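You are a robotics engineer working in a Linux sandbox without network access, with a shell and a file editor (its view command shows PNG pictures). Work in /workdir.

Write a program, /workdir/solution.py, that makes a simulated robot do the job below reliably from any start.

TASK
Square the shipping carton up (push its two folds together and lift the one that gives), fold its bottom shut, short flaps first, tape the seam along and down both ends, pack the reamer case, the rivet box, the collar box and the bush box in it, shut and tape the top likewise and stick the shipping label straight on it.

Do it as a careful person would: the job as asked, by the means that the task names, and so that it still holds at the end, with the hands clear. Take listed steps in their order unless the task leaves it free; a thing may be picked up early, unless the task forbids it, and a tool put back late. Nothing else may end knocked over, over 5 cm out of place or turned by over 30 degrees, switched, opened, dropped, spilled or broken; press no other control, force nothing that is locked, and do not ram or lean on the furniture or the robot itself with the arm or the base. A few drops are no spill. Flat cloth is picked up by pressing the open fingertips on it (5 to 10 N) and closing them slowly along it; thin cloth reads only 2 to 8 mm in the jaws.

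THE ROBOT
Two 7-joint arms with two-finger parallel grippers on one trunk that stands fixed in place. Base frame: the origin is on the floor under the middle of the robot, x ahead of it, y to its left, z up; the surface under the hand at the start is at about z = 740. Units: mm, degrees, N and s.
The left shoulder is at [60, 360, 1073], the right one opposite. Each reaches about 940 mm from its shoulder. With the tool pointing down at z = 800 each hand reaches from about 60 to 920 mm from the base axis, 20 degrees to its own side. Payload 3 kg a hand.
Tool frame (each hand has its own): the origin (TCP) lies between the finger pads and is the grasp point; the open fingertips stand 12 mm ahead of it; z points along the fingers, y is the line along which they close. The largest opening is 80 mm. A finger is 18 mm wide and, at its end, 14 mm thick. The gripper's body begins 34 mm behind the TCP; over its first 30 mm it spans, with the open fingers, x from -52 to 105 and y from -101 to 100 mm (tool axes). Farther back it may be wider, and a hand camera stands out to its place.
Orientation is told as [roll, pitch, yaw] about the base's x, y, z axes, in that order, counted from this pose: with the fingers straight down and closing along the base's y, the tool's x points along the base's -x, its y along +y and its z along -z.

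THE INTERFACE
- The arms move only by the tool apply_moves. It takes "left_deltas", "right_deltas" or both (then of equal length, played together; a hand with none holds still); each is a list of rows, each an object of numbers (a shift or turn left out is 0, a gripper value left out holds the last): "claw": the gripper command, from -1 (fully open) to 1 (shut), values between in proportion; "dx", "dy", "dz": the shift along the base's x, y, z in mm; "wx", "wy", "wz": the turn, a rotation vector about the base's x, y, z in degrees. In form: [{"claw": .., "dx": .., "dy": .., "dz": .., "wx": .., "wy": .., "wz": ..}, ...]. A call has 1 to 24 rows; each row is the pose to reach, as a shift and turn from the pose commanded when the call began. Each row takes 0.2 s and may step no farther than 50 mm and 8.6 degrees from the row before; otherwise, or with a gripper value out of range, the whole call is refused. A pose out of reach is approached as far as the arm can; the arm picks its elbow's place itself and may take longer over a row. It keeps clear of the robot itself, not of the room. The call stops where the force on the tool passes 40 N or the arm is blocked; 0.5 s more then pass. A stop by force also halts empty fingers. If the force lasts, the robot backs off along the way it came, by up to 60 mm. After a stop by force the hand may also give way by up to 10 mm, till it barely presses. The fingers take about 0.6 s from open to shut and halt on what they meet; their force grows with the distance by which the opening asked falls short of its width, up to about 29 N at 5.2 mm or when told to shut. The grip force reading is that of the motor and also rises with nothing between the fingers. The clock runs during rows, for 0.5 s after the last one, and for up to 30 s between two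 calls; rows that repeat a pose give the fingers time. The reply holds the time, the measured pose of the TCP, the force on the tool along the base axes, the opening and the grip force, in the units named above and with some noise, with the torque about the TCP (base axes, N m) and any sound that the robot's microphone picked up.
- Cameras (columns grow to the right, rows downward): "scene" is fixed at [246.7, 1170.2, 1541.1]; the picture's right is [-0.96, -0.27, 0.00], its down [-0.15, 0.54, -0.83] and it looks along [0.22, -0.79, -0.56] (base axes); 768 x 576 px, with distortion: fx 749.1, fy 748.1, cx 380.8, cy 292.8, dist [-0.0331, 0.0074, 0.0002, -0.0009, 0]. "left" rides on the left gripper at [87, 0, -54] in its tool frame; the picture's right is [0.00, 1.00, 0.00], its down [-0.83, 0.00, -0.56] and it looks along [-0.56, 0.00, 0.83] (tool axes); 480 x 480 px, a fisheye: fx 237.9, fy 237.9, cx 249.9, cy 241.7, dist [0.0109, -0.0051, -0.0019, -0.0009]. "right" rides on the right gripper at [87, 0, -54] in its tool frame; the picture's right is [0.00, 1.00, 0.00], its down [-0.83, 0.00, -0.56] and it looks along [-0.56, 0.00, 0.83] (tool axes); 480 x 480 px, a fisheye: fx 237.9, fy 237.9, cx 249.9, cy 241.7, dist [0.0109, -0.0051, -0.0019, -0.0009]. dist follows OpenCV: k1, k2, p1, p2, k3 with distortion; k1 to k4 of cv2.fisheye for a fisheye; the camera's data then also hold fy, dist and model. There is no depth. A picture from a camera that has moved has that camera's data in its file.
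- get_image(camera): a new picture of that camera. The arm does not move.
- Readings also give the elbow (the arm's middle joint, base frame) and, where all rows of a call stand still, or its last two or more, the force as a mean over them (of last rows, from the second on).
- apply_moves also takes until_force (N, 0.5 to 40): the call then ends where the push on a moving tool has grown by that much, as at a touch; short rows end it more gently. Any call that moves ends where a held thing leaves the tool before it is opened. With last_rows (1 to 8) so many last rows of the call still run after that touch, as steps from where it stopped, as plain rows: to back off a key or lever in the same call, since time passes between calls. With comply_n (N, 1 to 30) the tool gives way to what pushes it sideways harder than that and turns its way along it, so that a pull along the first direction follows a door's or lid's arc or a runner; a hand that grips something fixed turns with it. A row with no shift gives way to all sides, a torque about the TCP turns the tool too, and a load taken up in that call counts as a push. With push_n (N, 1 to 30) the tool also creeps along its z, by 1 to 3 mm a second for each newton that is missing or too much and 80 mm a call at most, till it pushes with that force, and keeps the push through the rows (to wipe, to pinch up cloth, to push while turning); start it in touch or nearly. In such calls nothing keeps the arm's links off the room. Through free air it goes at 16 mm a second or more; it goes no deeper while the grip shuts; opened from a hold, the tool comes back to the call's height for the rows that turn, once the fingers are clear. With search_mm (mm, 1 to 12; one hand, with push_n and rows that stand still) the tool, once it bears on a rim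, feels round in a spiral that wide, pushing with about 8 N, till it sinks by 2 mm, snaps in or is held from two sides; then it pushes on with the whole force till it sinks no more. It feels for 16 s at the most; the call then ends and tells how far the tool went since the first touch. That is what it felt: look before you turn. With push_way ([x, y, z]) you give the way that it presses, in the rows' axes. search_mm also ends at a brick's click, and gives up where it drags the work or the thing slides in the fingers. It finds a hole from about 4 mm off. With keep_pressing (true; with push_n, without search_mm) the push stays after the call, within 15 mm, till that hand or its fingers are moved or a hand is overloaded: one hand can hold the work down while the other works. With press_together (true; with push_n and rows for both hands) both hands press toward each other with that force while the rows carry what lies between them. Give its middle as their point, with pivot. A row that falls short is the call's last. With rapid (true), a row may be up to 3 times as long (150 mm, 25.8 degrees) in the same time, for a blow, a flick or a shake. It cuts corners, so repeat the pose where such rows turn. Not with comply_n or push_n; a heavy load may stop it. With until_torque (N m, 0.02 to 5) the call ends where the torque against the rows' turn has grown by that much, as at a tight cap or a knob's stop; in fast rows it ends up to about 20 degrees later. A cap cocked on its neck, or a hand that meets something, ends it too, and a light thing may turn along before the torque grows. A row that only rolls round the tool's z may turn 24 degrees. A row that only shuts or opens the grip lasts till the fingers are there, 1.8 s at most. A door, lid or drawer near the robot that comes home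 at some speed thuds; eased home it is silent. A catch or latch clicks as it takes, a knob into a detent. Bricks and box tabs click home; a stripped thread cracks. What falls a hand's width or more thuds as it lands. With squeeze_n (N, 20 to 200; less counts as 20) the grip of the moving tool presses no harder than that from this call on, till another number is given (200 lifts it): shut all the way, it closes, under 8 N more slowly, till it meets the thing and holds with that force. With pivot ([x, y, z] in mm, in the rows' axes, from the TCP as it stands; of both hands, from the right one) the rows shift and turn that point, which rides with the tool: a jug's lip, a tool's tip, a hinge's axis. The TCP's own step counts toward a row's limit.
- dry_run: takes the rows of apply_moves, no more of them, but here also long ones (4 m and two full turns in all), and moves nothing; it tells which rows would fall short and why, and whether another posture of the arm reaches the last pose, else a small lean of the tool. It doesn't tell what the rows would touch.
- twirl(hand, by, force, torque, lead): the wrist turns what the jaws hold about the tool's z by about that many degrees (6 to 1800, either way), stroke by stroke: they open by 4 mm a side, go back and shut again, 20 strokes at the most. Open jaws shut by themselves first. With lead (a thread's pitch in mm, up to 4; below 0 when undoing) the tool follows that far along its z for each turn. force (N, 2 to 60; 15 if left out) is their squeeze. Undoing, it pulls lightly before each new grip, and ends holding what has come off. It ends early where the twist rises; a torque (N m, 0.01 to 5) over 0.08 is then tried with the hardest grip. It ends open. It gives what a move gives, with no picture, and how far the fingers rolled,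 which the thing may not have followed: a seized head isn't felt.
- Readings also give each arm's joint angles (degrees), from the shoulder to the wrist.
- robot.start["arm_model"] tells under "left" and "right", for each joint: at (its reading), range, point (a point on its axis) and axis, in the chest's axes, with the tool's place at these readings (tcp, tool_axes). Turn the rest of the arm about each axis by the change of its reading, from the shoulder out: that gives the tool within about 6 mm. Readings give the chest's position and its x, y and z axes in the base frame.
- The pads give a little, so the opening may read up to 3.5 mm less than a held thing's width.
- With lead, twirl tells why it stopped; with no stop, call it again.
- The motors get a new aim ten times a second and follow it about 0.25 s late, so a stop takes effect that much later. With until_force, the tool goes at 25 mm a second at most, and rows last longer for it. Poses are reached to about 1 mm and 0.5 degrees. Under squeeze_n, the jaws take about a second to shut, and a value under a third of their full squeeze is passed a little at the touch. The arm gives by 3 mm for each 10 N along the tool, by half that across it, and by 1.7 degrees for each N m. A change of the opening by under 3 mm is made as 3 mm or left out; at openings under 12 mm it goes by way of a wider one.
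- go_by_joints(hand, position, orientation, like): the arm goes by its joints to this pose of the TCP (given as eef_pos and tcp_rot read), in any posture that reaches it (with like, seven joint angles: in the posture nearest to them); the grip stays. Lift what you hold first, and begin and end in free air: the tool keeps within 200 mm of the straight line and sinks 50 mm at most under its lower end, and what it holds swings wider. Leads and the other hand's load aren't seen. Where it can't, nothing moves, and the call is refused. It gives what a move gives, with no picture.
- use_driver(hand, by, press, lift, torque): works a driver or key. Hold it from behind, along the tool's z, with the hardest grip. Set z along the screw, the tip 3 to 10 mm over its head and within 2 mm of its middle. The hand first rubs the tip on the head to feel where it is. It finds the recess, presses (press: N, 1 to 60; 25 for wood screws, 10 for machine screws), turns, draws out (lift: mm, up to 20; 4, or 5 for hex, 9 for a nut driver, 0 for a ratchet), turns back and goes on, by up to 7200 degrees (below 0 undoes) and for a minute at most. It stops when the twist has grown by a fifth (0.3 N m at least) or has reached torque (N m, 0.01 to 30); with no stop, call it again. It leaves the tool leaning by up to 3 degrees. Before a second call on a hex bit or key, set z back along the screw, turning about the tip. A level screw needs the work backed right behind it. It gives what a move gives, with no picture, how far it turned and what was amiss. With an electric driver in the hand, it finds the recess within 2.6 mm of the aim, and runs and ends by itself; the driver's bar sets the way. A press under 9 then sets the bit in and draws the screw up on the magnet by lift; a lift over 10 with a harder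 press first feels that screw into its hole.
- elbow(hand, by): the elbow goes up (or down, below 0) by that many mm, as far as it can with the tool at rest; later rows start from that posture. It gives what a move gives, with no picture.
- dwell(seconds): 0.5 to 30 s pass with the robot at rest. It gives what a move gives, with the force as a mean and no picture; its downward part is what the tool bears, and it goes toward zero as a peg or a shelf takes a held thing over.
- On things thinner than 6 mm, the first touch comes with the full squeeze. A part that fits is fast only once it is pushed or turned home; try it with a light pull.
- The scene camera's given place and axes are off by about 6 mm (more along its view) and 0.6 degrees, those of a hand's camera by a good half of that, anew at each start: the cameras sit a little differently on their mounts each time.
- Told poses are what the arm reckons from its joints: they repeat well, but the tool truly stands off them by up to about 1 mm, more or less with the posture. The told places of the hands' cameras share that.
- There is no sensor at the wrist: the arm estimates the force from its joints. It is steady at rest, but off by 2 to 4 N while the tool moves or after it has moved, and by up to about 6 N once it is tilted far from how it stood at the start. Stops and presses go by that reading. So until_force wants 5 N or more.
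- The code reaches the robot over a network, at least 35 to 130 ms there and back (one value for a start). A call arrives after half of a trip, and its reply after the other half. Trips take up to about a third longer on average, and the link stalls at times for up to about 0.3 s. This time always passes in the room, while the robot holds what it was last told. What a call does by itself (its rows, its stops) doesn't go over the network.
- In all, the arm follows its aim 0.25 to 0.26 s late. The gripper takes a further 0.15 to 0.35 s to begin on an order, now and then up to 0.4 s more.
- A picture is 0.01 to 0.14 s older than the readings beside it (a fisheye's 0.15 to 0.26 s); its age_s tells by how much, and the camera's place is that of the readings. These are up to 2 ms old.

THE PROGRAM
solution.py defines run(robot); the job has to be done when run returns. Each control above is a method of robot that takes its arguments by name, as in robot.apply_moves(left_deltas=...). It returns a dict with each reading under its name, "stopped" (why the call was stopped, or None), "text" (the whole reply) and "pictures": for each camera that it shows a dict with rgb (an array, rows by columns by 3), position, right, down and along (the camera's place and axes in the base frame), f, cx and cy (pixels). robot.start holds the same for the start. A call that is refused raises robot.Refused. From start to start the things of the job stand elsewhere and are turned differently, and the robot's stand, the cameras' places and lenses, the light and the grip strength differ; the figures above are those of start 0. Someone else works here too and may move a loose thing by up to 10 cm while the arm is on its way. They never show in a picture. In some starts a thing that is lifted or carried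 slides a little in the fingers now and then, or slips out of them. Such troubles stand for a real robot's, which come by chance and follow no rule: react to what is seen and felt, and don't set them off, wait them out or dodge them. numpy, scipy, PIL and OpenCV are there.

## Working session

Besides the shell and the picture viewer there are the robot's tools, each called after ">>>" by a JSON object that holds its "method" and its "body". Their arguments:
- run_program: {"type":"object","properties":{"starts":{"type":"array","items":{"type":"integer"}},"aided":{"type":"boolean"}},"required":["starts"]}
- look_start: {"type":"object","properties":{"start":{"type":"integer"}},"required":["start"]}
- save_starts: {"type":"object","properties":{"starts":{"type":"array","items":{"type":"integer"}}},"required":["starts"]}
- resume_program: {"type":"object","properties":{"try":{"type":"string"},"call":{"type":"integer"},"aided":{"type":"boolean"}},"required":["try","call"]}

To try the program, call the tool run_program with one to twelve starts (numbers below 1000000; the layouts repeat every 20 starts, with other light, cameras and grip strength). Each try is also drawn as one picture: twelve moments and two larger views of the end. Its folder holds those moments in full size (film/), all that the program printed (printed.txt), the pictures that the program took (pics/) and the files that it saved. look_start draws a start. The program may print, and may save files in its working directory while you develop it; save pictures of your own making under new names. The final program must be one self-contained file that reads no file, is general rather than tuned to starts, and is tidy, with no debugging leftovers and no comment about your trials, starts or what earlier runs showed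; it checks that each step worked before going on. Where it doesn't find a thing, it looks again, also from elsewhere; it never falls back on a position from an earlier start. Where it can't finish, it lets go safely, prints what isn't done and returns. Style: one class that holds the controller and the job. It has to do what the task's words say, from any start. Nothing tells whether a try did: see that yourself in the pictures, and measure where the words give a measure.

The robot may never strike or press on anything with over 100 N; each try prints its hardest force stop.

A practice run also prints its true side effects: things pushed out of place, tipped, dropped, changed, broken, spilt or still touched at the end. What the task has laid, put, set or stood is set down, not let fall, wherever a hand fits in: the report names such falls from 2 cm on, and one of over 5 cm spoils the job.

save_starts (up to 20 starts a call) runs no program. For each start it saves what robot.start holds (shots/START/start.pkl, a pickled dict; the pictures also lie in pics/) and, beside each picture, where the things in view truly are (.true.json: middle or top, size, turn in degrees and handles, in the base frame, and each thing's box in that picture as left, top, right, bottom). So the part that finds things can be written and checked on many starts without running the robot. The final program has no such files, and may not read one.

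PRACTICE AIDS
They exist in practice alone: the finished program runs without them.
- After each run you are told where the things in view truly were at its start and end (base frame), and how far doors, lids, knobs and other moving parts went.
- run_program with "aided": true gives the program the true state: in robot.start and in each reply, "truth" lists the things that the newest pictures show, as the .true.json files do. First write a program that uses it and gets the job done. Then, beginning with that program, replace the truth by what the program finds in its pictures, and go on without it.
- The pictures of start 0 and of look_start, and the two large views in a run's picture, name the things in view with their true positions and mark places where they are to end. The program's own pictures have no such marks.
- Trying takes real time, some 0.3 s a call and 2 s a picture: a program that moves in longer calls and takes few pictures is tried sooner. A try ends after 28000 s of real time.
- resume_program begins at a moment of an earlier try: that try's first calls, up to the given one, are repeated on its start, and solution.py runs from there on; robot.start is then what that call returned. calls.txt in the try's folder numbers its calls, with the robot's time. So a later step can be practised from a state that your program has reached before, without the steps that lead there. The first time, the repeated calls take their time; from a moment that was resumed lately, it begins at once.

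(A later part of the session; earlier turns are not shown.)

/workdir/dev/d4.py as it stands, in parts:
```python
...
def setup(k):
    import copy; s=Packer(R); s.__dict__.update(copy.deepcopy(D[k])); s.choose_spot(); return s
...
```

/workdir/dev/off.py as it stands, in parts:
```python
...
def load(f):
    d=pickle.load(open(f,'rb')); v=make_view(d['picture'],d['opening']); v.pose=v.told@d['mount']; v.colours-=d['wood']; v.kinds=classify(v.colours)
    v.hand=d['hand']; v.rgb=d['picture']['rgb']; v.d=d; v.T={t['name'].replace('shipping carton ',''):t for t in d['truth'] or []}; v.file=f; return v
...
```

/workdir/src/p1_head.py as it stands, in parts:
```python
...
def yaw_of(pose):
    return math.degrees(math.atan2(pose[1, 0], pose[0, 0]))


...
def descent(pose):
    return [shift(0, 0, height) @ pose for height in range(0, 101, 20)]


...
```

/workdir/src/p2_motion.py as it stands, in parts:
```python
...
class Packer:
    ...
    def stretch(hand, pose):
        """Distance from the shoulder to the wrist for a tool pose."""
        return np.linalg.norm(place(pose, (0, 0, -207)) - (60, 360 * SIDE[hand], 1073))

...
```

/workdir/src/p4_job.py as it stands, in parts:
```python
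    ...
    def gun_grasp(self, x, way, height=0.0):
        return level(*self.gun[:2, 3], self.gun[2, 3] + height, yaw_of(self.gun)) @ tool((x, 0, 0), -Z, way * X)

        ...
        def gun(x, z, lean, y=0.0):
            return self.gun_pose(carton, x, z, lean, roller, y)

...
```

View /workdir/runs/049_start37/film.png

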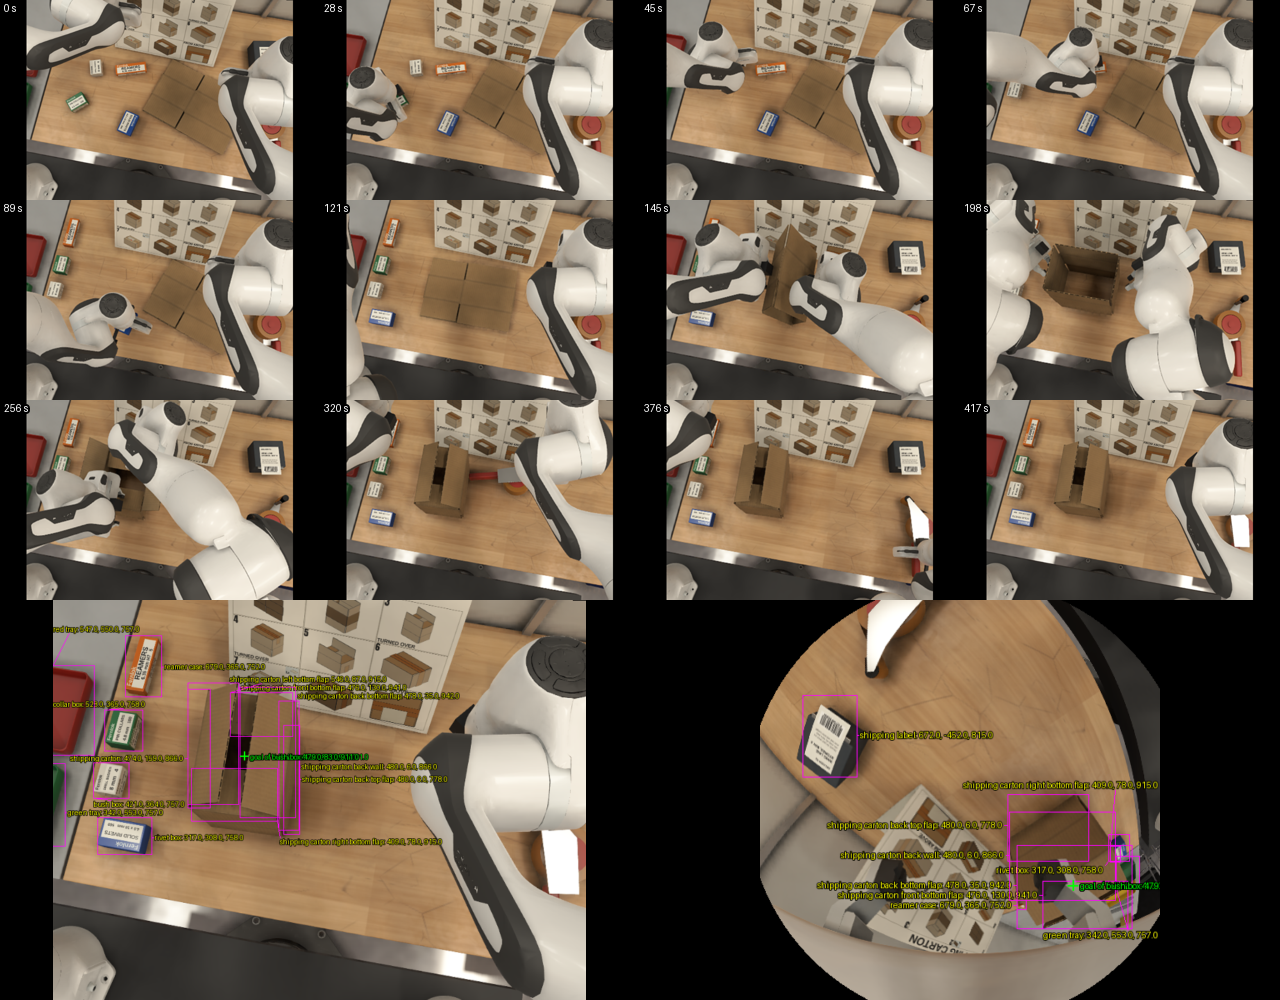

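```bash
cd /workdir; cat src/p1_see.py
```

```text
# -------------------------------------------------------------------- pictures

def fisheye(lens, local):
    """Pixels of points given in a camera's frame."""
    off_axis = np.hypot(local[..., 0], local[..., 1]) + 1e-9
    angle = np.arctan2(off_axis, local[..., 2])
    bent = angle * np.polyval([*lens["dist"][::-1], 1], np.minimum(angle, 1.2) ** 2) / off_axis
    return local[..., :2] * bent[..., None] * (lens["f"], lens["fy"]) + (lens["cx"], lens["cy"])


def pixels(view, points):
    return fisheye(view.lens, (np.asarray(points, float) - view.pose[:3, 3]) @ view.pose[:3, :3])


def read(image, where):
    """Values of an image at pixels of any shape; zero outside it."""
    flat = np.asarray(where, np.float32).reshape(-1, 2)
    padded = np.resize(flat, (len(flat) // 512 + 1, 512, 2))
    values = cv2.remap(image, padded, None, cv2.INTER_LINEAR).reshape(-1, *image.shape[2:])
    return values[:len(flat)].reshape(*np.shape(where)[:-1], *image.shape[2:])


def ground(x0, x1, y0, y1, step, z=TABLE):
    """Grid of points on a level plane; rows go along x, columns along y."""
    x, y = np.meshgrid(np.arange(x0, x1, step), np.arange(y0, y1, step), indexing="ij")
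    return np.stack([x, y, np.full(x.shape, z)], -1).astype(float)


def ramp(values, low, high):
    return np.clip((values - low) / (high - low), 0, 1)


def unhidden(lens, shape, opening):
    """One where a hand's camera sees the room, zero on the hand itself and outside the lens."""
    rows, columns = np.indices(shape)
    across = columns - shape[1] / 2
    mask = (np.hypot(columns - lens["cx"], rows - lens["cy"]) < 256) & (rows < 394 - across ** 2 / 950)
    mask = mask.astype(np.float32)
    for side in (-1, 1):
        finger = [(x, side * (opening / 2 + y), z) for x in (-13, 13)
                  for y, z in ((-2, 14), (15, 14), (-2, -36), (36 - opening / 6, -36), (22, -6))]
        outline = fisheye(lens, place(np.linalg.inv(CAMERA), finger))
        cv2.fillConvexPoly(mask, cv2.convexHull(np.round(outline).astype(np.int32)), 0)
    return mask


def make_view(picture, opening):
    """A hand camera's picture with its pose and its log colours: red/green, green/blue, brightness."""
    told = frame(picture["position"], np.stack([picture[axis] for axis in ("right", "down", "along")], 1))
    lens = {key: picture[key] for key in ("f", "fy", "cx", "cy", "dist")}
    red, green, blue = np.log(picture["rgb"].astype(np.float32) + 4).transpose(2, 0, 1)
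    return SimpleNamespace(told=told, pose=told, lens=lens, seen=unhidden(lens, red.shape, opening), slopes={},
                           colours=np.dstack([red - green, green - blue, (red + green + blue) / 3]))


def wood_colour(view):
    """Colour of the table in a view from above; the card on it is a little greener."""
    colours = read(view.colours, pixels(view, ground(380, 620, -450, 450, 5))).reshape(-1, 3)
    colours = colours[(np.abs(colours[:, :2] - (0.22, 0.3)) < 0.2).all(1)]
    redness = colours[:, 0] - 0.6 * colours[:, 1]
    return np.median(colours[redness > np.percentile(redness, 40)], 0)


def classify(colours):
    """Maps from 0 to 1 of what the pixels show, given their colours relative to the table's."""
    u, v, light = colours.transpose(2, 0, 1)
    cool, red = ramp(-u - v, 0.18, 0.38), ramp(u - v, 0.3, 0.5)
    blue, green = ramp(-v, 0.38, 0.5), np.minimum(ramp(-u, 0.25, 0.4), ramp(v, -0.2, -0.1))
    orange = np.minimum(ramp(u, 0.12, 0.26), ramp(v, 0.03, 0.15))
    thing, pale = np.maximum.reduce([cool, red, orange]), cool * (1 - np.maximum(blue, green))
    greener = cv2.GaussianBlur(0.6 * v - u, (0, 0), 1)
    return {"thing": thing, "red": red, "blue": blue, "green": green, "orange": orange, "pale": pale,
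            "white": pale * ramp(light, -0.6, 0), "dark": ramp(-light, 0.5, 1),
            "card": (1 - thing) * ramp(greener, 0.006, 0.03), "wood": (1 - thing) * ramp(-greener, -0.03, -0.006)}


def lookup(values, window, step):
    return lambda points: read(values, (points[..., ::-1] - (window[2], window[0])) / step)


def chart(views, kinds, heights, window, step=2.0, closed=1):
    """Map over the table: +0.5 where the views show one of the kinds at all heights, -0.5 where not."""
    grid = ground(*window, step)
    total = weight = 1e-6
    for view in views:
        image = np.minimum(sum(view.kinds[kind] for kind in kinds), 1) - 0.5
        image = cv2.morphologyEx(image, cv2.MORPH_CLOSE, np.ones((closed, closed)))
        where = [pixels(view, grid + height * Z) for height in heights]
        share = (np.min([read(view.seen, spots) for spots in where], 0)
                 * (300 / np.linalg.norm(grid - view.pose[:3, 3], axis=2)) ** 4)
        total = total + share * np.min([read(image, spots) for spots in where], 0)
        weight = weight + share
    return lookup(cv2.GaussianBlur((total / (weight + 1e-3)).astype(np.float32), (0, 0), 1.2), window, step)


def covered(outlines, window, step=3.0):
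    """Map over the table that is one inside the outlines."""
    values = np.zeros(ground(*window, step).shape[:2], np.float32)
    for outline in outlines:
        cv2.fillConvexPoly(values, np.int32((outline[:, 1::-1] - (window[2], window[0])) / step + 0.5), 1)
    return lookup(values, window, step)


def laid(trials, points):
    """Points of a pattern, laid out at each trial of x, y and yaw."""
    pattern = np.asarray(points, float).view(complex)[:, 0]
    spots = (trials[:, :1] + 1j * trials[:, 1:2]) + np.exp(1j * np.radians(trials[:, 2:3])) * pattern
    return spots[..., None].view(float)


def border(x0, x1, y0, y1, grown=0.0, spacing=12):
    """Points along the sides of a rectangle, moved outward by grown."""
    xs, ys = (np.linspace(a + 4, b - 4, round((b - a) / spacing) + 1) for a, b in ((x0, x1), (y0, y1)))
    return np.array([(x, y) for x in xs for y in (y0 - grown, y1 + grown)]
                    + [(x, y) for y in ys for x in (x0 - grown, x1 + grown)])


def circle(x, y, radius):
    return np.array([(x + radius * cos(angle), y + radius * sin(angle)) for angle in range(0, 360, 15)])


def search(score, start, reach, step, rounds=4):
    """The best trial and its score on a grid round start, refined in rounds."""
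    best, reach, step = (np.array(values, float) for values in (start, reach, step))
    for _ in range(rounds):
        axes = [middle + size * np.arange(-count, count + 1)
                for middle, size, count in zip(best, step, np.ceil(reach / step - 1e-6))]
        trials = np.stack(np.meshgrid(*axes), -1).reshape(-1, len(best))
        scores = np.concatenate([score(part) for part in np.array_split(trials, len(trials) // 2000 + 1)])
        best, reach, step = trials[scores.argmax()], 1.2 * step * (reach > 0), step / 2.5
    return best, scores.max()


def match(terms, window, yaw, yaw_reach, step=5, yaw_step=10, rounds=4):
    """Best x, y, yaw in a window for terms of weight, chart and pattern, and the score there."""
    def score(trials):
        return sum(weight * values(laid(trials, pattern)).mean(1) for weight, values, pattern in terms)

    x0, x1, y0, y1 = window
    return search(score, ((x0 + x1) / 2, (y0 + y1) / 2, yaw), ((x1 - x0) / 2, (y1 - y0) / 2, yaw_reach),
                  (step, step, yaw_step), rounds)


def around(point, reach):
    return np.array([point[0] - reach, point[0] + reach, point[1] - reach, point[1] + reach])


def widened(window, margin):
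    return np.add(window, (-margin, margin, -margin, margin))


def features(view):
    """Rays to the marks that a view shows on the table, their looks and whether they lie on wood."""
    grid = ground(200, 950, -650, 650, 1.25, TABLE + 10)
    where = pixels(view, grid)
    grey = read(view.colours[..., 2], where)
    grey = 128 + 220 * (cv2.GaussianBlur(grey, (0, 0), 0.8) - cv2.GaussianBlur(grey, (0, 0), 12))
    usable = (read(view.seen, where) > 0.99) & (np.linalg.norm(grid - view.pose[:3, 3], axis=2) < 750)
    keys, looks = cv2.SIFT_create(2500, contrastThreshold=0.01).detectAndCompute(
        np.clip(grey, 0, 255).astype(np.uint8), cv2.erode(usable.astype(np.uint8), np.ones((9, 9))))
    spots = np.array([key.pt for key in keys])
    rays = (read(grid.astype(np.float32), spots) - view.pose[:3, 3]) @ view.pose[:3, :3]
    wood = read(cv2.blur(read(view.kinds["wood"], where), (21, 21)), spots) > 0.8
    return rays / np.linalg.norm(rays, axis=1, keepdims=True), looks, wood


def meet(first, first_rays, second, second_rays):
    """By how many pixels the rays from two camera poses miss each other, and at what height."""
    a, b = first_rays @ first[:3, :3].T, second_rays @ second[:3, :3].T
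    normal, base = np.cross(a, b), second[:3, 3] - first[:3, 3]
    size = np.linalg.norm(normal, axis=1) + 1e-9
    along_a, along_b = ((np.cross(base, ray) * normal).sum(1) / size ** 2 for ray in (b, a))
    return 240 * (normal @ base) / size / np.hypot(along_a, along_b), first[2, 3] + along_a * a[:, 2]


def true_mounts(views):
    """Small corrections of the cameras' told poses that make their views agree with each other."""
    pairs = []
    for (one, marks), (other, others) in itertools.combinations([(view, features(view)) for view in views], 2):
        a, b = np.array([(best.queryIdx, best.trainIdx) for best, second
                         in cv2.BFMatcher().knnMatch(marks[1], others[1], 2)
                         if best.distance < 0.85 * second.distance], int).reshape(-1, 2).T
        miss, height = meet(one.told, marks[0][a], other.told, others[0][b])
        fits = (np.abs(miss) < 8) & (np.abs(height - TABLE - 35) < 65)
        pairs.append((one, marks[0][a[fits]], other, others[0][b[fits]], marks[2][a[fits]]))

    def mounts(values):
        return {hand: frame(3 * part[:3], rot(part[3:], 0.35)) for hand, part in zip(HANDS, values.reshape(2, 6))}

    def misfit(values):
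        mount, parts = mounts(values), [1.5 * values]
        for one, rays, other, others, wood in pairs:
            miss, height = meet(one.told @ mount[one.hand], rays, other.told @ mount[other.hand], others)
            parts += [miss, 0.25 * (height[wood] - TABLE)]
        return np.concatenate(parts)

    values = np.zeros(12)
    for scale in (2, 0.8, 0.4):
        values = least_squares(misfit, values, loss="cauchy", f_scale=scale).x
    return mounts(values)


def locate_box(views, name, window, size, taken=(), floor=0.0):
    """Pose of the top of a box that lies with the given size, and how well it fits, up to 1."""
    length, width, height = size
    outline, colour = (-length / 2, length / 2, -width / 2, width / 2), COLOURS[name]
    area, heights = widened(window, 80), (floor + 1, floor + height)
    step = 3 if window[1] - window[0] > 300 else 1.5
    own, thing = (chart(views, kinds, heights, area, step, 5) for kinds in ({"pale", colour}, ["thing"]))
    rim, core = border(*outline, -3), border(*outline, -10, 20)
    terms = [(0.6, own, rim), (0.4, own, core), (-1, thing, border(*outline, 3)), (-1, covered(taken, area), core)]
    if colour != "pale":
        terms.append((0.3, chart(views, [colour], heights[1:], area, step), rim))
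    (x, y, yaw), score = match(terms, window, 0, 85)
    return level(x, y, TABLE + floor + height, yaw), score


def locate_gun(views, window):
    """Pose of the tape gun and how well it fits. Turned over, it shows its side plate instead of its hub."""
    area = widened(window, 250)
    handle, low_handle, hub = (chart(views, ["red"], heights, area) for heights in ((22, 36), (14, 28), (58,)))
    plate, outline = chart(views, ["pale"], [57], area), np.array([(49, 15), (49, -37), (153, -37), (235, 37)])
    right_way = [(0.5, handle, border(-60, 60, -11, 11, -3)), (-0.5, handle, border(-60, 60, -11, 11, 3)),
                 (0.5, hub, circle(131, 25, 33)), (-0.5, hub, circle(131, 25, 41))]
    turned_over = [(0.5, low_handle, border(-60, 35, -11, 11, -3)), (-0.5, low_handle, border(-60, 35, -11, 11, 3)),
                   *((0.5 * side, plate, rim(outline + side * np.array([(4, -4), (4, 4), (-2, 4), (-16, -6)])))
                     for side in (1, -1))]
    found = []
    for terms, height, roll in ((right_way, 29, 0), (turned_over, 21, 180)):
        (x, y, yaw), score = match(terms, window, 0, 178, 7, 5, 5)
        found.append((level(x, y, TABLE + height, yaw) @ turn(X, roll), score))
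    return max(found, key=lambda option: option[1])


def locate_label(views, window, height=75, feeder=0.3):
    """Pose of the label at a height; on its feeder, x points away from the end that stands out."""
    area = widened(window, 110)
    white, dark = (chart(views, [kind], [height], area, 1.5) for kind in ("white", "dark"))
    terms = [(0.8, white, border(-57, 57, -38, 38, -3)), (-0.8, white, border(-57, 57, -38, 38, 3)),
             (feeder, dark, border(-33, 85, -60, 60, -7))]
    (x, y, yaw), score = match(terms, window, 0, 80, 5, 8)
    return level(x, y, TABLE + height, yaw), score


def locate_flat(views, window):
    """Pose of the flat carton; the dark slots between its flaps tell which way round it lies."""
    area = widened(window, 230)
    card, dark = chart(views, ["card"], [7], area, 2.5), chart(views, ["dark"], [10], area, 2.5)
    terms = [(0.5 * side, card, border(-180, 180, -126, 126, -side * grown, 25)) for side in (-1, 1) for grown in (4, 12)]
    (x, y, yaw), score = match(terms, window, -90, 88, 10, 5, 5)
    slots = [(x, y) for x in range(-34, -25, 2) for y in range(-120, 121, 8) if abs(y) > 58]
    yaw += 180 * dark(laid(np.array([(x, y, yaw), (x, y, yaw + 180)]), slots)).mean(1).argmax()
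    return level(x, y, TABLE, yaw) @ shift(-75, 0, 0), score


def locate_leaflet(views, window):
    """Middle of the line on which the leaning leaflet stands."""
    base, face = (chart(views, ["thing"], [height], widened(window, 260), 3) for height in (0, 40))
    along, ends = np.linspace(-200, 200, 21), np.array([-1, 1])
    terms = [(0.6, base, [(5, y) for y in along]), (-0.6, base, [(-5, y) for y in along]),
             (0.2, face, [(29, y) for y in 204 * ends]), (-0.2, face, [(22, y) for y in 217 * ends]),
             (0.2, base, [(6, y) for y in 204 * ends]), (-0.2, base, [(4, y) for y in 217 * ends])]
    (x, y, yaw), score = match(terms, window, 0, 24, 6, 2)
    return level(x, y, TABLE, yaw), score


def table_edges(views, leaflet):
    """The x of the table's near edge and the y of its left edge."""
    grid = ground(120, leaflet[0, 3] - 30, -400, 750, 4)
    top = chart(views, ["thing"], [0], (100, 900, -420, 770), 4)(grid[..., :2]) < 0
    near = np.argmax(np.cumsum(0.5 - top[:, :180].mean(1))) + 1
    left = np.argmax(np.cumsum(top[near:].mean(0) - 0.5))
    return grid[near, 0, 0], grid[0, left, 1]


def eye(point, tilt, yaw):
    """Tool pose with the camera at point, tilted from straight down toward the direction yaw."""
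    axes = rot(Z, yaw) @ rot(Y, 34 - tilt) @ DOWN
    return frame(np.asarray(point, float) - axes @ CAMERA[:3, 3], axes)


def carton_panels(foot, flaps, shear=0.0):
    """Corners of the four walls, down to foot, and of their upper flaps, folded in by the given angles."""
    walls, leaves = [], []
    for (outward, distance, half, hinge), angle in zip(WALLS, flaps):
        across, top = np.cross(Z, outward), distance * outward + hinge * Z
        low, tip = distance * outward + foot * Z, top + 75 * (cos(angle) * Z - sin(angle) * outward)
        walls.append([top - half * across, low - half * across, low + half * across, top + half * across])
        leaves.append([end + side * (half - 3) * across for end, side in ((top, -1), (tip, -1), (tip, 1), (top, 1))])
    panels = np.array(walls + leaves)
    panels[..., 0] += panels[..., 1] * sin(shear)
    return panels


def in_sight(camera, points, panels):
    """Which points no panel hides from a camera."""
    rays = points - camera
    hidden = np.zeros(len(points), bool)
    for first, second, _, last in panels:
        normal = np.cross(second - first, last - first)
        share = ((first - camera) @ normal) / (rays @ normal + 1e-9)
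        within = (camera + share[:, None] * rays - first) @ np.linalg.pinv([second - first, last - first])
        hidden |= ((np.abs(within - 0.5) < 0.5).all(1) & (share > 0)
                   & ((1 - share) * np.linalg.norm(rays, axis=1) > 9))
    return ~hidden


def edge_points(panels, spacing):
    """Points along the free edges of panels, and the direction of the edge at each."""
    points, ways = [], []
    for start, end in zip(panels[:, :3].reshape(-1, 3), panels[:, 1:].reshape(-1, 3)):
        length = np.linalg.norm(end - start)
        count = max(2, round(length / spacing))
        points.append(start + np.outer((np.arange(count) + 0.5) / count, end - start))
        ways.append(np.tile((end - start) / length, (count, 1)))
    return np.concatenate(points), np.concatenate(ways)


def slopes(view, blur):
    """Steps in colour and brightness across the columns and the rows of a view."""
    image = cv2.GaussianBlur(view.colours * np.float32((2, 2, 1)), (0, 0), blur) * (blur / 3.2)
    return [cv2.Sobel(image, cv2.CV_32F, *order) * view.seen[..., None] for order in ((1, 0), (0, 1))]


def edge_score(views, blur, panels, chosen, spacing=12):
    """Function that tells how well edges show in the views, for trials that shift and turn the panels."""
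    points, ways = edge_points(panels[chosen], spacing)
    middle, parts = panels[:4].mean((0, 1)), []
    for view in views:
        shown = in_sight(view.pose[:3, 3], points, panels) & (read(view.seen, pixels(view, points)) > 0.5)
        along = pixels(view, points[shown] + ways[shown]) - pixels(view, points[shown])
        if blur not in view.slopes:
            view.slopes[blur] = slopes(view, blur)
        parts.append((view, points[shown] - middle * (1, 1, 0), along / np.linalg.norm(along, axis=1, keepdims=True)))

    def score(trials):
        total = 0
        for view, spots, along in parts:
            level_part = laid(trials + (*middle[:2], 0), np.ascontiguousarray(spots[:, :2]))
            where = pixels(view, np.dstack([level_part, np.broadcast_to(spots[:, 2], level_part.shape[:2])]))
            right, down = (read(image, where) for image in view.slopes[blur])
            across = np.linalg.norm(right * along[:, 1:] - down * along[:, :1], axis=2)
            lengthwise = np.linalg.norm(right * along[:, :1] + down * along[:, 1:], axis=2)
            strength = np.maximum(across - lengthwise, 0)
            total = total + (strength / (strength + 0.2)).sum(1)
        return total / (sum(len(spots) for _, spots, _ in parts) + 10)

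    return score


def locate_carton(views, guess, foot, expected, reach=110):
    """Pose, flap angles and shear of the squared carton, and how well its edges show."""
    pose, flaps, shear, still = guess, np.array(expected, float), 0.0, np.zeros((1, 3))

    def score(blur, chosen=slice(None), spacing=12):
        return edge_score(views, blur, place(pose, carton_panels(foot, flaps, shear)), chosen, spacing)

    for blur, far, turned, step in ((3, reach, 4 + reach / 5, 7), (1.5, 8, 3, 2), (0.8, 3, 1.5, 1)):
        (x, y, yaw), fit = search(score(blur, spacing=8 * blur), (0, 0, 0), (far, far, turned), (step, step, step / 2), 3)
        pose = frame(pose[:3, 3] + (x, y, 0), rot(Z, yaw) @ pose[:3, :3])
        if blur < 1:
            break
        for index in range(4):
            options = expected[index] + np.arange(-24, 25, 3) if blur > 2 else np.arange(-90, 93, 2)
            scores = []
            for flaps[index] in options:
                scores.append(score(blur, [4 + index])(still)[0])
            flaps[index] = options[np.argmax(scores - 0.2 * ramp(np.abs(options - expected[index]), 10, 35))]
        options = shear + np.arange(-4, 5) * blur / 1.5
        scores = []
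        for shear in options:
            scores.append(score(blur)(still)[0])
        shear = options[np.argmax(scores)]
    return pose, flaps, shear, fit


def taped_share(views, carton):
    """Least share of tape seen on the near and far half of the seam and down each end."""
    across = np.array([-62, -50, -12, -4, 4, 12, 50, 62])
    shares = []
    for end in (1, -1):
        view = max(views, key=lambda view: end * place(np.linalg.inv(carton), view.pose[:3, 3])[0])
        for strip in ([(end * x, 53) for x in range(5, 100, 10)], [(end * 108, z) for z in range(8, 45, 6)]):
            points = place(carton, [[(x, y, z) for y in across] for x, z in strip])
            warmth = read(view.colours, pixels(view, points)) @ (1, 1, 0)
            seam, beside = np.median(warmth[:, 2:6], 1), np.median(warmth[:, [0, 1, 6, 7]], 1)
            shares.append(np.mean(seam - beside > 0.08))
    return min(shares)


def seen_inside(view, carton, name):
    """Area in square millimetres that shows a box's colour within the carton's walls."""
    points = place(carton, ground(-100, 101, -70, 71, 2, 20).reshape(-1, 3))
    return 4 * read(view.kinds[COLOURS[name]] * view.seen, pixels(view, points)).sum()
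```

```bash
cd /workdir; grep -n "^#17[0-3]\|^#16[0-3]" runs/049_start37/log.txt | cut -c1-600; cat src/aid.py; cat lg; cat dev/st.py
```

```text
20:#160 t=369.2 hover_gun R [ 386 -516  959] [0 0 8] F[0 0 0] M[0.03, 0.07, -0.02] o56 Q[-145   45  116  157  -49   59    3] 
22:#162 t=372.4 lift_gun R [ 324 -523  821] [0 0 6] F[0 2 0] M[-0.15, -0.11, -0.01] o50 Q[-133    9   90  169  -39   14  -11] 
23:#163 t=375.6 lift_gun R [ 325 -522  761] [0 0 6] F[0 2 2] M[-0.19, 0.01, 0.1] o50 Q[-72  20  24 160 -75   8  18] 
30:#170 t=394.4 lay_gun R [ 325 -523  918] [0 0 8] F[-1  0  1] M[0.15, -0.11, 0.03] o56 Q[-163   42  121  168  -49   49   -6] 
31:#171 t=397.4 hover_gun R [ 386 -515  959] [0 0 8] F[2 0 2] M[0.04, 0.24, 0.07] o56 Q[-138   57  110  156  -58   68    9] 
33:#173 t=400.4 lift_gun R [ 326 -523  873] [0 0 6] F[0 1 1] M[-0.04, -0.19, 0.02] o50 Q[-154   34  108  168  -57   39    1]  right hand out of reach, approached as far as the arm can: row 5 (row 5: the arm would meet the robot's body; short by 9.0 mm and 0.0 degrees)

import time
np.set_printoptions(precision=1,suppress=True,linewidth=200)
class Dev(Packer):
    TRUTH=True
    def __init__(s,robot):
        s.f=open('log.txt','a'); s.n=0; s.T={}; s.note(robot.start); super().__init__(robot)
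    def log(s,*a): print(*a,file=s.f,flush=True)
    def note(s,o):
        if o.get('truth'): s.fresh={t['name'].replace('shipping carton ',''):t for t in o['truth']}; s.T.update(s.fresh)
    def call(s,name,**kw):
        import sys
        o=super().call(name,**kw); s.n+=1; s.note(o); s.last=o
        f=sys._getframe(1)
        while f.f_code.co_name in('call','play','move','one','both','grip','travel','look','pic','release','carry'): f=f.f_back
        if 'left_eef_pos' in o and name!='get_image':
            hs=[h for h in HANDS if h+'_deltas' in kw or kw.get('hand')==h] or HANDS
            s.log(f"#{s.n} t={o['time_s']} {f.f_code.co_name}",*[f"{h[0].upper()} {np.round(o[h+'_eef_pos']).astype(int)} {np.round(o[h+'_tcp_rot']).astype(int)} F{np.round(o[h+'_ft_force']).astype(int)} M{o[h+'_torque']} o{o[h+'_opening']:.0f} Q{np.round(o[h+'_joint angles']).astype(int)}" for h in hs],o['stopped'] or '',
              *[f'{k}: {v}' for k,v in o.items() if not any(k.startswith(p) for p in('left_','right_','chest','time_s','stopped','text','truth','pictures','right joints','left joints'))])
        return o
    def pic(s,c='scene'):
        o=s.call('get_image',camera=c); out=[]
        for t in o.get('truth') or []:
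            n=t['name']
            if n=='shipping carton': out.insert(0,f"carton {t['centre']} yaw {t['yaw']} tilt {t['tilt']}")
            elif n=='shipping label' and t['centre'][2]!=815: out.insert(0,f"LABEL {t['centre']} yaw {t['yaw']} tilt {t['tilt']} z {t['foot_top_z']}")
            elif 'now' in t: out.append(''.join(w[0] for w in n.split()[2:]).replace('bbf','Bb').replace('btf','Bt').replace('bw','Bw')+f"={t['now']:.1f}")
        s.log(f'#{s.n} PIC',c,' '.join(sorted(out))); return o
    def tf(s,n,dz=0,dyaw=0,key='centre'):
        t=s.T[n]; p=t[key] if key=='centre' else t[key][0]
        return level(p[0],p[1],p[2]+dz,t['yaw']+dyaw)
    def restore(s):
        import pickle,base64; s.__dict__.update(pickle.loads(base64.b64decode(STATE)))
    def save(s):
        import pickle
        pickle.dump({k:v for k,v in s.__dict__.items() if k in('mount','wood','boxes','sizes','gun','gun_home','label','carton','flaps','spot','near_edge','left_edge','leaflet','tumbled','foot')},open(f'state_{s.n:04}.pkl','wb'))
    def look(s,*hands):
        import pickle,sys
        V=[]
        for h in hands:
            v,=super().look(h); V.append(v); tag=getattr(s,'tag',None) or sys._getframe(1).f_code.co_name
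            pickle.dump(dict(hand=h,tag=tag,picture=s.last['pictures'][h],truth=s.last.get('truth'),opening=s.opening(h),tool=s.pose(h),mount=s.mount[h],wood=s.wood[h],carton=s.carton,boxes=dict(s.boxes),gun=s.gun,label=s.label,n=s.n),open(f'v_{s.n:03}_{tag}_{h}.pkl','wb'))
        return V
    def snap(s,tag,*hands):
        s.tag=tag; s.look(*hands); s.tag=None
    def err(s,F,n,key='centre',d=0,per=360):
        r=f"{n} {F[:3,3]} {yaw_of(F):.1f} fit {s.fits}"
        if n in getattr(s,'fresh',{}):
            t=s.fresh[n]; p=t[key] if key=='centre' else t[key][0]; r+=f" err {F[:2,3]-p[:2]} {wrap(yaw_of(F)-t.get('yaw',0)-d,per):.1f} tilt {t.get('tilt')}"
        s.log('    SEEN',r)
    def seek(s,name,locate,*a):
        s.fits=[]
        def l(*b):
            r=locate(*b); s.fits.append(round(float(r[1]),2)); return r
        try: return super().seek(name,l,*a)
        except Trouble: s.log('    NOT FOUND',name,s.fits); raise
    def find_box(s,name,*a,**k): super().find_box(name,*a,**k); s.err(s.boxes[name],name,per=180)
    def find_gun(s,*a): super().find_gun(*a); s.err(s.gun,'red tape gun','handles')
    def find_label(s,*a): super().find_label(*a); s.err(s.label,'shipping label',d=90)
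    def find_flat(s,*a): super().find_flat(*a); s.err(s.carton,'shipping carton')
    def survey(s):
        super().survey(); s.log('    SURVEY spot',s.spot,'edges',s.near_edge,s.left_edge,'leaflet',s.leaflet[:2,3])
    def find_carton(s,flaps):
        before=s.carton; s.fresh={}; s.T={k:v for k,v in s.T.items() if 'wall' not in k and 'flap' not in k and k!='shipping carton'}
        try: r=super().find_carton(flaps)
        finally: s.log('    CARTON',*[f"{p[:2,3]} yaw {math.degrees(math.atan2(-p[0,1],p[1,1])):.1f} moved {apart(p,before)[0]:.0f} flaps {fl.astype(int)} shear {sh:.0f} fit {fit:.2f};" for p,fl,sh,fit in LAST],s.truth_carton(LAST[-1][0]) if LAST else ''); LAST.clear()
        if flaps==CLOSED: s.log('    TAPE',taped_share(r.views,s.carton))
        return r
    def truth_carton(s,p):
        T=s.T; r=''
        for a,b in (('shipping carton','back wall'),('left wall','right wall')):
            if a in T and b in T: r=f"err {p[:2,3]-(np.array(T[a]['centre'][:2])+T[b]['centre'][:2])/2}"; break
        return r+' '+' '.join(sorted(''.join(w[0] for w in n.split()).replace('bbf','Bb').replace('btf','Bt').replace('bw','Bw')+f"={t['now']:.0f}" for n,t in T.items() if 'now' in t and ('flap' in n or n=='left wall')))
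    def let_go(s):
        import sys; s.log('MISHAP',sys.exc_info()[1]); s.save(); s.pic('scene'); s.snap('mishap',*HANDS); super().let_go()
    def attempt(s,step,*a):
        s.log('STEP',getattr(step,'__name__',None) or step.args,f'#{s.n}'); s.save(); return super().attempt(step,*a)
LAST=[]
_locate_carton=locate_carton
def locate_carton(*a):
    r=_locate_carton(*a); LAST.append(r); return r
def dev(job):
    def run(robot):
        s=Dev(robot)
        try: job(s)
        except Trouble as e:
            s.log('TROUBLE',e,s.now['text'][:0]); s.pic('scene'); s.pic('left'); s.pic('right')
        except Exception:
            import traceback; s.log(traceback.format_exc())
    return run
#!/bin/bash
d=$(ls -d /workdir/runs/${1}* | tail -1); sed 's/M\[[^]]*\]//g; s/Q\[[^]]*\]//g; s/  */ /g; s/\[ /[/g' $d/log.txt | cut -c1-${2:-230}
# usage: st.py RUN N 'body'  -> src/r.py
import sys,glob,pickle,base64
f=[f for f in sorted(glob.glob(f'/workdir/runs/{sys.argv[1]}/state_*.pkl')) if int(f[-8:-4])<=int(sys.argv[2])][-1]; print(f)
open('/workdir/src/r.py','w').write(f"STATE={base64.b64encode(open(f,'rb').read())!r}\n@dev\ndef run(s):\n    s.restore(); s.n={sys.argv[2]}\n    {sys.argv[3]}\n")
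import os; os.system('/workdir/src/mk r.py')
```

```bash
cd /workdir; grep -h "gun\|feel_roller\|stand_by" runs/048_start37/log.txt | tail -16 | sed 's/M\[[^]]*\]//g; s/  */ /g' | cut -c1-330; echo; sed 's/M\[[^]]*\]//g; s/  */ /g' runs/049_start37/log.txt | head -22 | cut -c1-260; python3 - <<'E'
import pickle
S=pickle.load(open('/workdir/dev/scenes.pkl','rb'))
print(type(S), len(S))
s=S[0] if not isinstance(S,dict) else list(S.values())[0]
print(s.keys() if hasattr(s,'keys') else s)
E
```

```text
#145 t=315.7 stand_by L [ 479 409 1060] [ 0 0 -50] F[0 1 0] o70 Q[ 16 -23 -22 142 -10 59 -49] R [ 479 -271 1060] [ 0 0 50] F[0 2 2] o70 Q[ 12 -20 0 141 0 58 -38] 
#146 t=317.1 stand_by L [ 479 409 1060] [ 0 0 -50] F[0 1 0] o70 Q[ 16 -23 -22 142 -10 59 -49] R [ 479 -271 1060] [ 0 0 50] F[-1 2 2] o70 Q[ 12 -20 0 141 0 58 -38] 
#147 t=320.0 hover_gun R [ 386 -515 960] [0 0 8] F[ 0 0 -1] o56 Q[-11 -23 -15 160 -9 42 -26] 
 NOT FOUND tape gun [0.11, 0.24, 0.27, 0.22, 0.28]
MISHAP the tape gun cannot be found
#166 t=356.8 stand_by L [ 479 408 1060] [ 0 0 -50] F[1 1 0] o70 Q[ 20 -23 -25 143 -12 59 -47] R [ 479 -271 1060] [ 0 0 50] F[0 1 1] o70 Q[ 14 -20 -2 141 -1 58 -37] 
#167 t=358.3 stand_by L [ 479 408 1060] [ 0 0 -50] F[0 1 0] o70 Q[ 20 -23 -25 142 -12 59 -47] R [ 480 -271 1060] [ 0 0 50] F[1 1 1] o70 Q[ 14 -20 -2 141 -1 58 -37] 
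#168 t=361.1 hover_gun R [ 386 -515 959] [0 0 8] F[0 1 1] o56 Q[ -8 -24 -19 160 -11 42 -25] 
 NOT FOUND tape gun [0.11, 0.17, 0.27, 0.22, 0.28]
MISHAP the tape gun cannot be found
#187 t=395.5 stand_by L [ 479 409 1060] [ 0 0 -50] F[0 1 0] o70 Q[ 24 -24 -29 142 -13 59 -46] R [ 479 -270 1060] [ 0 0 50] F[1 0 3] o70 Q[ 20 -20 -8 142 -3 58 -35] 
#188 t=396.9 stand_by L [ 480 409 1060] [ 0 0 -50] F[0 1 0] o70 Q[ 24 -24 -29 142 -13 60 -46] R [ 479 -270 1060] [ 0 0 50] F[1 1 2] o70 Q[ 20 -20 -8 142 -3 58 -35] 
#189 t=400.0 hover_gun R [ 386 -516 960] [0 0 8] F[-1 0 1] o56 Q[ -5 -24 -23 160 -13 43 -24] 
 NOT FOUND tape gun [0.11, 0.24, 0.27, 0.22, 0.28]
MISHAP the tape gun cannot be found
#208 t=435.0 stand_by L [ 480 409 1060] [ 0 0 -50] F[0 2 0] o70 Q[ 28 -25 -32 142 -15 60 -44] R [ 479 -271 1060] [ 0 0 50] F[2 2 0] o70 Q[ 24 -20 -12 142 -5 58 -34] 

#140 t=312.6 stand_by L [ 480 409 1060] [ 0 0 -50] F[ 1 1 -1] o80 Q[ 16 -23 -22 142 -10 59 -49] R [ 480 -271 1060] [ 0 0 50] F[0 1 2] o0 Q[ 12 -20 0 141 0 58 -38] 
STEP stow_gun #140
#141 t=315.8 hover_gun R [ 386 -515 959] [0 0 8] F[1 0 1] o56 Q[-11 -23 -16 160 -9 42 -26] 
#143 t=320.4 look_over L [ 547 254 1083] [ 0 9 -100] F[-1 2 -1] o80 Q[ 30 -9 -14 126 -12 63 -78] R [ 546 -254 1083] [ 0 9 100] F[-1 0 1] o80 Q[ 18 -8 -2 126 -10 63 -80] 
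 SEEN red tape gun [556.5 -57.9 761. ] -79.2 fit [0.15, 0.48] err [ 2.5 -3.9] -1.2 tilt 176
#146 t=331.0 hover_gun R [ 572 -144 996] [ 0 0 -79] F[0 2 1] o56 Q[ 18 6 5 123 -1 51 103] 
#147 t=332.1 hover_gun R [ 573 -144 951] [ 0 0 -79] F[-1 0 -2] o56 Q[ 18 10 5 125 -2 45 103] 
 SEEN red tape gun [554.9 -55.7 761. ] -79.6 fit [0.69] err [ 0.9 -1.7] -1.6 tilt 176
#149 t=338.5 lift_gun R [560 -80 907] [ 0 0 100] F[0 2 2] o50 Q[ 6 18 23 122 -11 41 -63] 
#150 t=339.6 lift_gun R [559 -80 821] [ 0 0 100] F[0 1 1] o50 Q[ 9 29 19 122 -18 32 -59] 
#151 t=342.9 lift_gun R [560 -81 761] [ 0 0 100] F[1 0 0] o50 Q[ 12 37 16 120 -22 26 -56] 
#152 t=344.9 lift_gun R [560 -81 761] [ 0 0 100] F[0 1 1] o22 Q[ 12 37 16 119 -22 26 -56] 
#153 t=347.9 lift_gun R [ 564 -108 968] [ 0 -16 100] F[-1 1 -4] o22 Q[-20 12 44 125 10 43 -84] 
#154 t=351.5 lay_gun R [ 352 -521 975] [ 0 -16 -172] F[ 2 0 -3] o22 Q[ -30 -23 5 155 -8 60 -208] 
#155 t=353.8 lay_gun R [ 327 -524 807] [ 0 -5 -172] F[ 0 0 -3] o22 Q[ -32 2 -1 168 -14 14 -207] 
#156 t=356.6 lay_gun R [ 324 -524 768] [ 0 0 -172] F[ 3 0 -4] o22 Q[ -38 14 -3 167 -33 -1 -195] 
#157 t=358.3 lay_gun R [ 324 -525 768] [ 0 0 -172] F[1 2 1] o56 Q[ -38 14 -2 167 -33 -1 -195] 
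#158 t=362.3 lay_gun R [ 324 -524 919] [ 0 0 -172] F[1 1 2] o56 Q[-163 43 120 168 -51 50 -184] 
#159 t=367.8 hover_gun R [ 384 -516 1040] [ 0 0 16] F[0 0 0] o56 Q[-146 54 126 151 -43 73 -6] 
#160 t=369.2 hover_gun R [ 386 -516 959] [0 0 8] F[0 0 0] o56 Q[-145 45 116 157 -49 59 3] 
 SEEN red tape gun [ 299.5 -525.2 761. ] 6.3 fit [0.7] err [3.5 1.8] -1.7 tilt 176
#162 t=372.4 lift_gun R [ 324 -523 821] [0 0 6] F[0 2 0] o50 Q[-133 9 90 169 -39 14 -11] 
<class 'list'> 20
dict_keys(['boxes', 'gun', 'label', 'carton', 'spot', 'near_edge', 'left_edge', 'leaflet'])
```

```bash
cd /workdir/dev; ls; cat d4.py; cat ed.py
```

```text
base.py
c1.py
c2.py
c3.py
c4.py
c5.py
c6.py
c7.py
c8.py
c9.py
cam.py
chk1.py
chk2.py
chk3.py
d1.py
d2.py
d3.py
d4.py
d5.py
d6.py
d7.py
e1.py
e2.py
ed.py
f1.py
f2.py
f3.py
j.py
k.py
kin.py
lay.py
mk.sh
mont.py
mounts.pkl
off.py
s1.py
s2.py
s3.py
s4.py
scenes.pkl
st.py
t.py
v.py
from off import *
D=pickle.load(open('scenes.pkl','rb'))
class R:
    start={h+k:v for h in HANDS for k,v in (('_eef_pos',[400,0,1000]),('_tcp_rot',[0,0,0]))}
def setup(k):
    import copy; s=Packer(R); s.__dict__.update(copy.deepcopy(D[k])); s.choose_spot(); return s
class Stop(Exception): pass
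def fake(s):
    s.aim['left']=s.aside('left'); s.H=[]
    def travel(left=None,right=None,height=0,**k):
        if left is not None: s.aim['left']=left; s.H.append(round(height))
    def move(left=None,right=None,**k):
        if left is not None: s.aim['left']=left if isinstance(left,np.ndarray) else left[-1]
        return k.get('until_force')==7
    s.travel,s.move=travel,move; s.look=lambda *a:[]; s.find_box=lambda *a,**k:None; s.stand_by=lambda *a,**k:None
    s.opening=lambda h:s.w
    op=s.pick
    def pick(n,g): s.w=g.span; s.out.append(f'{n[:3]} {g.room:.0f}'); return op(n,g)
    s.pick=pick; s.grip=lambda *a:s.w; s.out=[]
    od=s.drag
    def drag(n): b=s.boxes[n]; od(n); s.out.append(f'DRAG {n[:3]} {b[:2,3].round()}->{s.boxes[n][:2,3].round()}')
    s.drag=drag
if __name__=='__main__':
  for k in range(20):
    s=setup(k); t=time.time(); fake(s)
    try: s.make_room()
    except Trouble as e: s.out.append(str(e))
    print(k,s.out,'| pack room',[round(s.best_grasp(n,True).room) for n in s.boxes],[h for h in s.H if h>900 and h!=1060],f'{time.time()-t:.1f}s')
import os
os.chdir('/workdir/src')
def sub(f,a,b):
    s=open(f).read(); assert s.count(a)==1,(f,a,s.count(a)); open(f,'w').write(s.replace(a,b))
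def cut(f,a,b,new):
    s=open(f).read(); i=s.index(a); j=s.index(b,i) if b else len(s); open(f,'w').write(s[:i]+new+s[j:])
H,S,M,V,P,A='p1_head.py','p1_see.py','p2_motion.py','p3_vision.py','p4_job.py','aid.py'
```

```bash
cd /workdir/dev; cat > g1.py <<'E'
from d4 import *
for k in range(20):
    s=setup(k); g=s.gun_grasp(53,-1)
    print(k,s.gun[:2,3].round(),round(yaw_of(s.gun)),'stretch',round(min(s.stretch('right',p) for p in descent(g))),'edge',s.near_edge,'label',s.label[:2,3].round(),round(yaw_of(s.label)),'spot',s.spot.round(),'leaf',s.leaflet[:2,3].round())
E
python3 g1.py; cat kin.py | head -60; grep -h "lift_gun\|take_gun" /workdir/runs/048_start37/log.txt | sed 's/M\[[^]]*\]//g; s/  */ /g' | head
```

```text
0 [ 470. -307.] 19 stretch 466 edge 368.0 label [ 788. -208.] 15 spot [560. 145.] leaf [855. 136.]
1 [ 424. -261.] 8 stretch 430 edge 208.0 label [ 756. -204.] 7 spot [490. 161.] leaf [678. 116.]
2 [ 422. -487.] 16 stretch 428 edge 312.0 label [ 726. -369.] -7 spot [560.  10.] leaf [739.  57.]
3 [ 316. -441.] 2 stretch 319 edge 208.0 label [ 626. -333.] 0 spot [525.  46.] leaf [687.  17.]
4 [ 423. -524.] -7 stretch 449 edge 316.0 label [ 697. -332.] -5 spot [540.  48.] leaf [707.  -8.]
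5 [ 479. -490.] -13 stretch 492 edge 364.0 label [ 819. -413.] 1 spot [560.   0.] leaf [832.   7.]
6 [ 365. -492.] 2 stretch 381 edge 260.0 label [ 676. -385.] 0 spot [560.   0.] leaf [738. -38.]
7 [ 416. -540.] 1 stretch 447 edge 316.0 label [ 727. -436.] 0 spot [560.   0.] leaf [788. -87.]
8 [ 353. -425.] 14 stretch 348 edge 212.0 label [ 678. -276.] -11 spot [515. 109.] leaf [687.  49.]
9 [ 409. -438.] -18 stretch 411 edge 316.0 label [ 799. -361.] 21 spot [560.   0.] leaf [798.  37.]
10 [ 410. -410.] 3 stretch 406 edge 312.0 label [ 730. -305.] -15 spot [555.  41.] leaf [753.  10.]
11 [ 458. -503.] -11 stretch 475 edge 364.0 label [ 804. -380.] 10 spot [560.   0.] leaf [854.  -5.]
12 [ 412. -520.] 1 stretch 435 edge 316.0 label [ 740. -415.] 22 spot [560.   0.] leaf [797. -79.]
13 [ 322. -389.] 8 stretch 316 edge 212.0 label [ 686. -337.] -25 spot [505.  52.] leaf [685.   8.]
14 [ 324. -470.] 15 stretch 330 edge 208.0 label [ 650. -353.] -31 spot [475.  69.] leaf [638.  64.]
15 [ 319. -444.] 2 stretch 323 edge 212.0 label [ 629. -336.] 0 spot [525.  41.] leaf [689.  16.]
16 [ 417. -492.] 2 stretch 430 edge 316.0 label [ 728. -385.] 0 spot [560.   0.] leaf [791. -38.]
17 [ 304. -529.] 9 stretch 337 edge 208.0 label [ 674. -453.] 10 spot [475.  69.] leaf [646. -40.]
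18 [ 298. -466.] -2 stretch 311 edge 212.0 label [ 648. -398.] 31 spot [530.  32.] leaf [699. -71.]
19 [ 349. -409.] -3 stretch 346 edge 264.0 label [ 699. -369.] -8 spot [520.  41.] leaf [709.  39.]
from base import *
class Arm:
    def __init__(s,h):
        st=pickle.load(open('/workdir/shots/16/start.pkl','rb')); m=st['arm_model'][h]
        s.at=np.array(m['at']); s.rng=np.array(m['range']); s.P=np.array(m['point'])+[0,0,1073]; s.A=np.array(m['axis']); s.A/=np.linalg.norm(s.A,axis=1)[:,None]
        s.T0=frame(np.array(m['tcp'])+[0,0,1073],Rot.from_matrix(np.array(m['tool_axes']).T).as_matrix())
    def fk(s,q):
        T=np.eye(4); P=[];A=[]
        for i in range(7):
            P.append(at(T,s.P[i])); A.append(T[:3,:3]@s.A[i]); T=T@turn(s.A[i],q[i]-s.at[i],s.P[i])
        return T@s.T0,np.array(P),np.array(A)
    def ik(s,G,q,n=60):
        q=np.array(q,float); mid=s.rng.mean(1); half=(s.rng[:,1]-s.rng[:,0])/2
        for it in range(n):
            T,P,A=s.fk(q); d,w=gap(T,G); e=np.r_[d/300,np.radians(w)]
            J=np.vstack([np.cross(A,T[:3,3]-P).T/300,A.T]); Ji=J.T@np.linalg.inv(J@J.T+1e-3*np.eye(6))
            u=(q-mid)/half; g=-np.sign(u)*np.abs(u)**5*.3; g[2]-=.1*u[2]
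            dq=Ji@e+(np.eye(7)-Ji@J)@g*(it<n-5)
            dq*=min(1,.3/(np.abs(dq).max()+1e-9)); q=np.clip(q+np.degrees(dq),s.rng[:,0],s.rng[:,1])
        T,P,A=s.fk(q); d,w=gap(T,G)
        return q,np.linalg.norm(d),np.linalg.norm(w),P
    def follow(s,Gs,q=None):
        q=s.at if q is None else q; out=[]
        for G in Gs:
            T=s.fk(q)[0]; d,w=gap(T,G); k=int(max(np.linalg.norm(d)/60,np.linalg.norm(w)/15))+1
            for j in range(k): q,e,r,P=s.ik(blend(T,G,(j+1)/k),q,8 if j<k-1 else 20)
            out.append((q,e,r,P))
        return out
    def margin(s,q): m=np.minimum(q-s.rng[:,0],s.rng[:,1]-q); return int(m.argmin())+1,m.min()
#135 t=297.7 take_gun R [ 352 -520 814] [0 0 8] F[0 0 2] o56 Q[-10 3 -17 167 5 10 -40] 
#136 t=300.4 take_gun R [ 352 -520 769] [0 0 8] F[ 1 -1 2] o56 Q[-22 15 -2 164 22 2 -53] 
#137 t=302.6 take_gun R [ 352 -520 769] [0 0 8] F[ 2 -1 2] o22 Q[-21 14 -2 164 21 2 -52] 
#138 t=305.2 take_gun R [ 351 -520 999] [0 1 8] F[ 2 0 -5] o22 Q[-13 -35 -16 162 -12 53 -27] 
```

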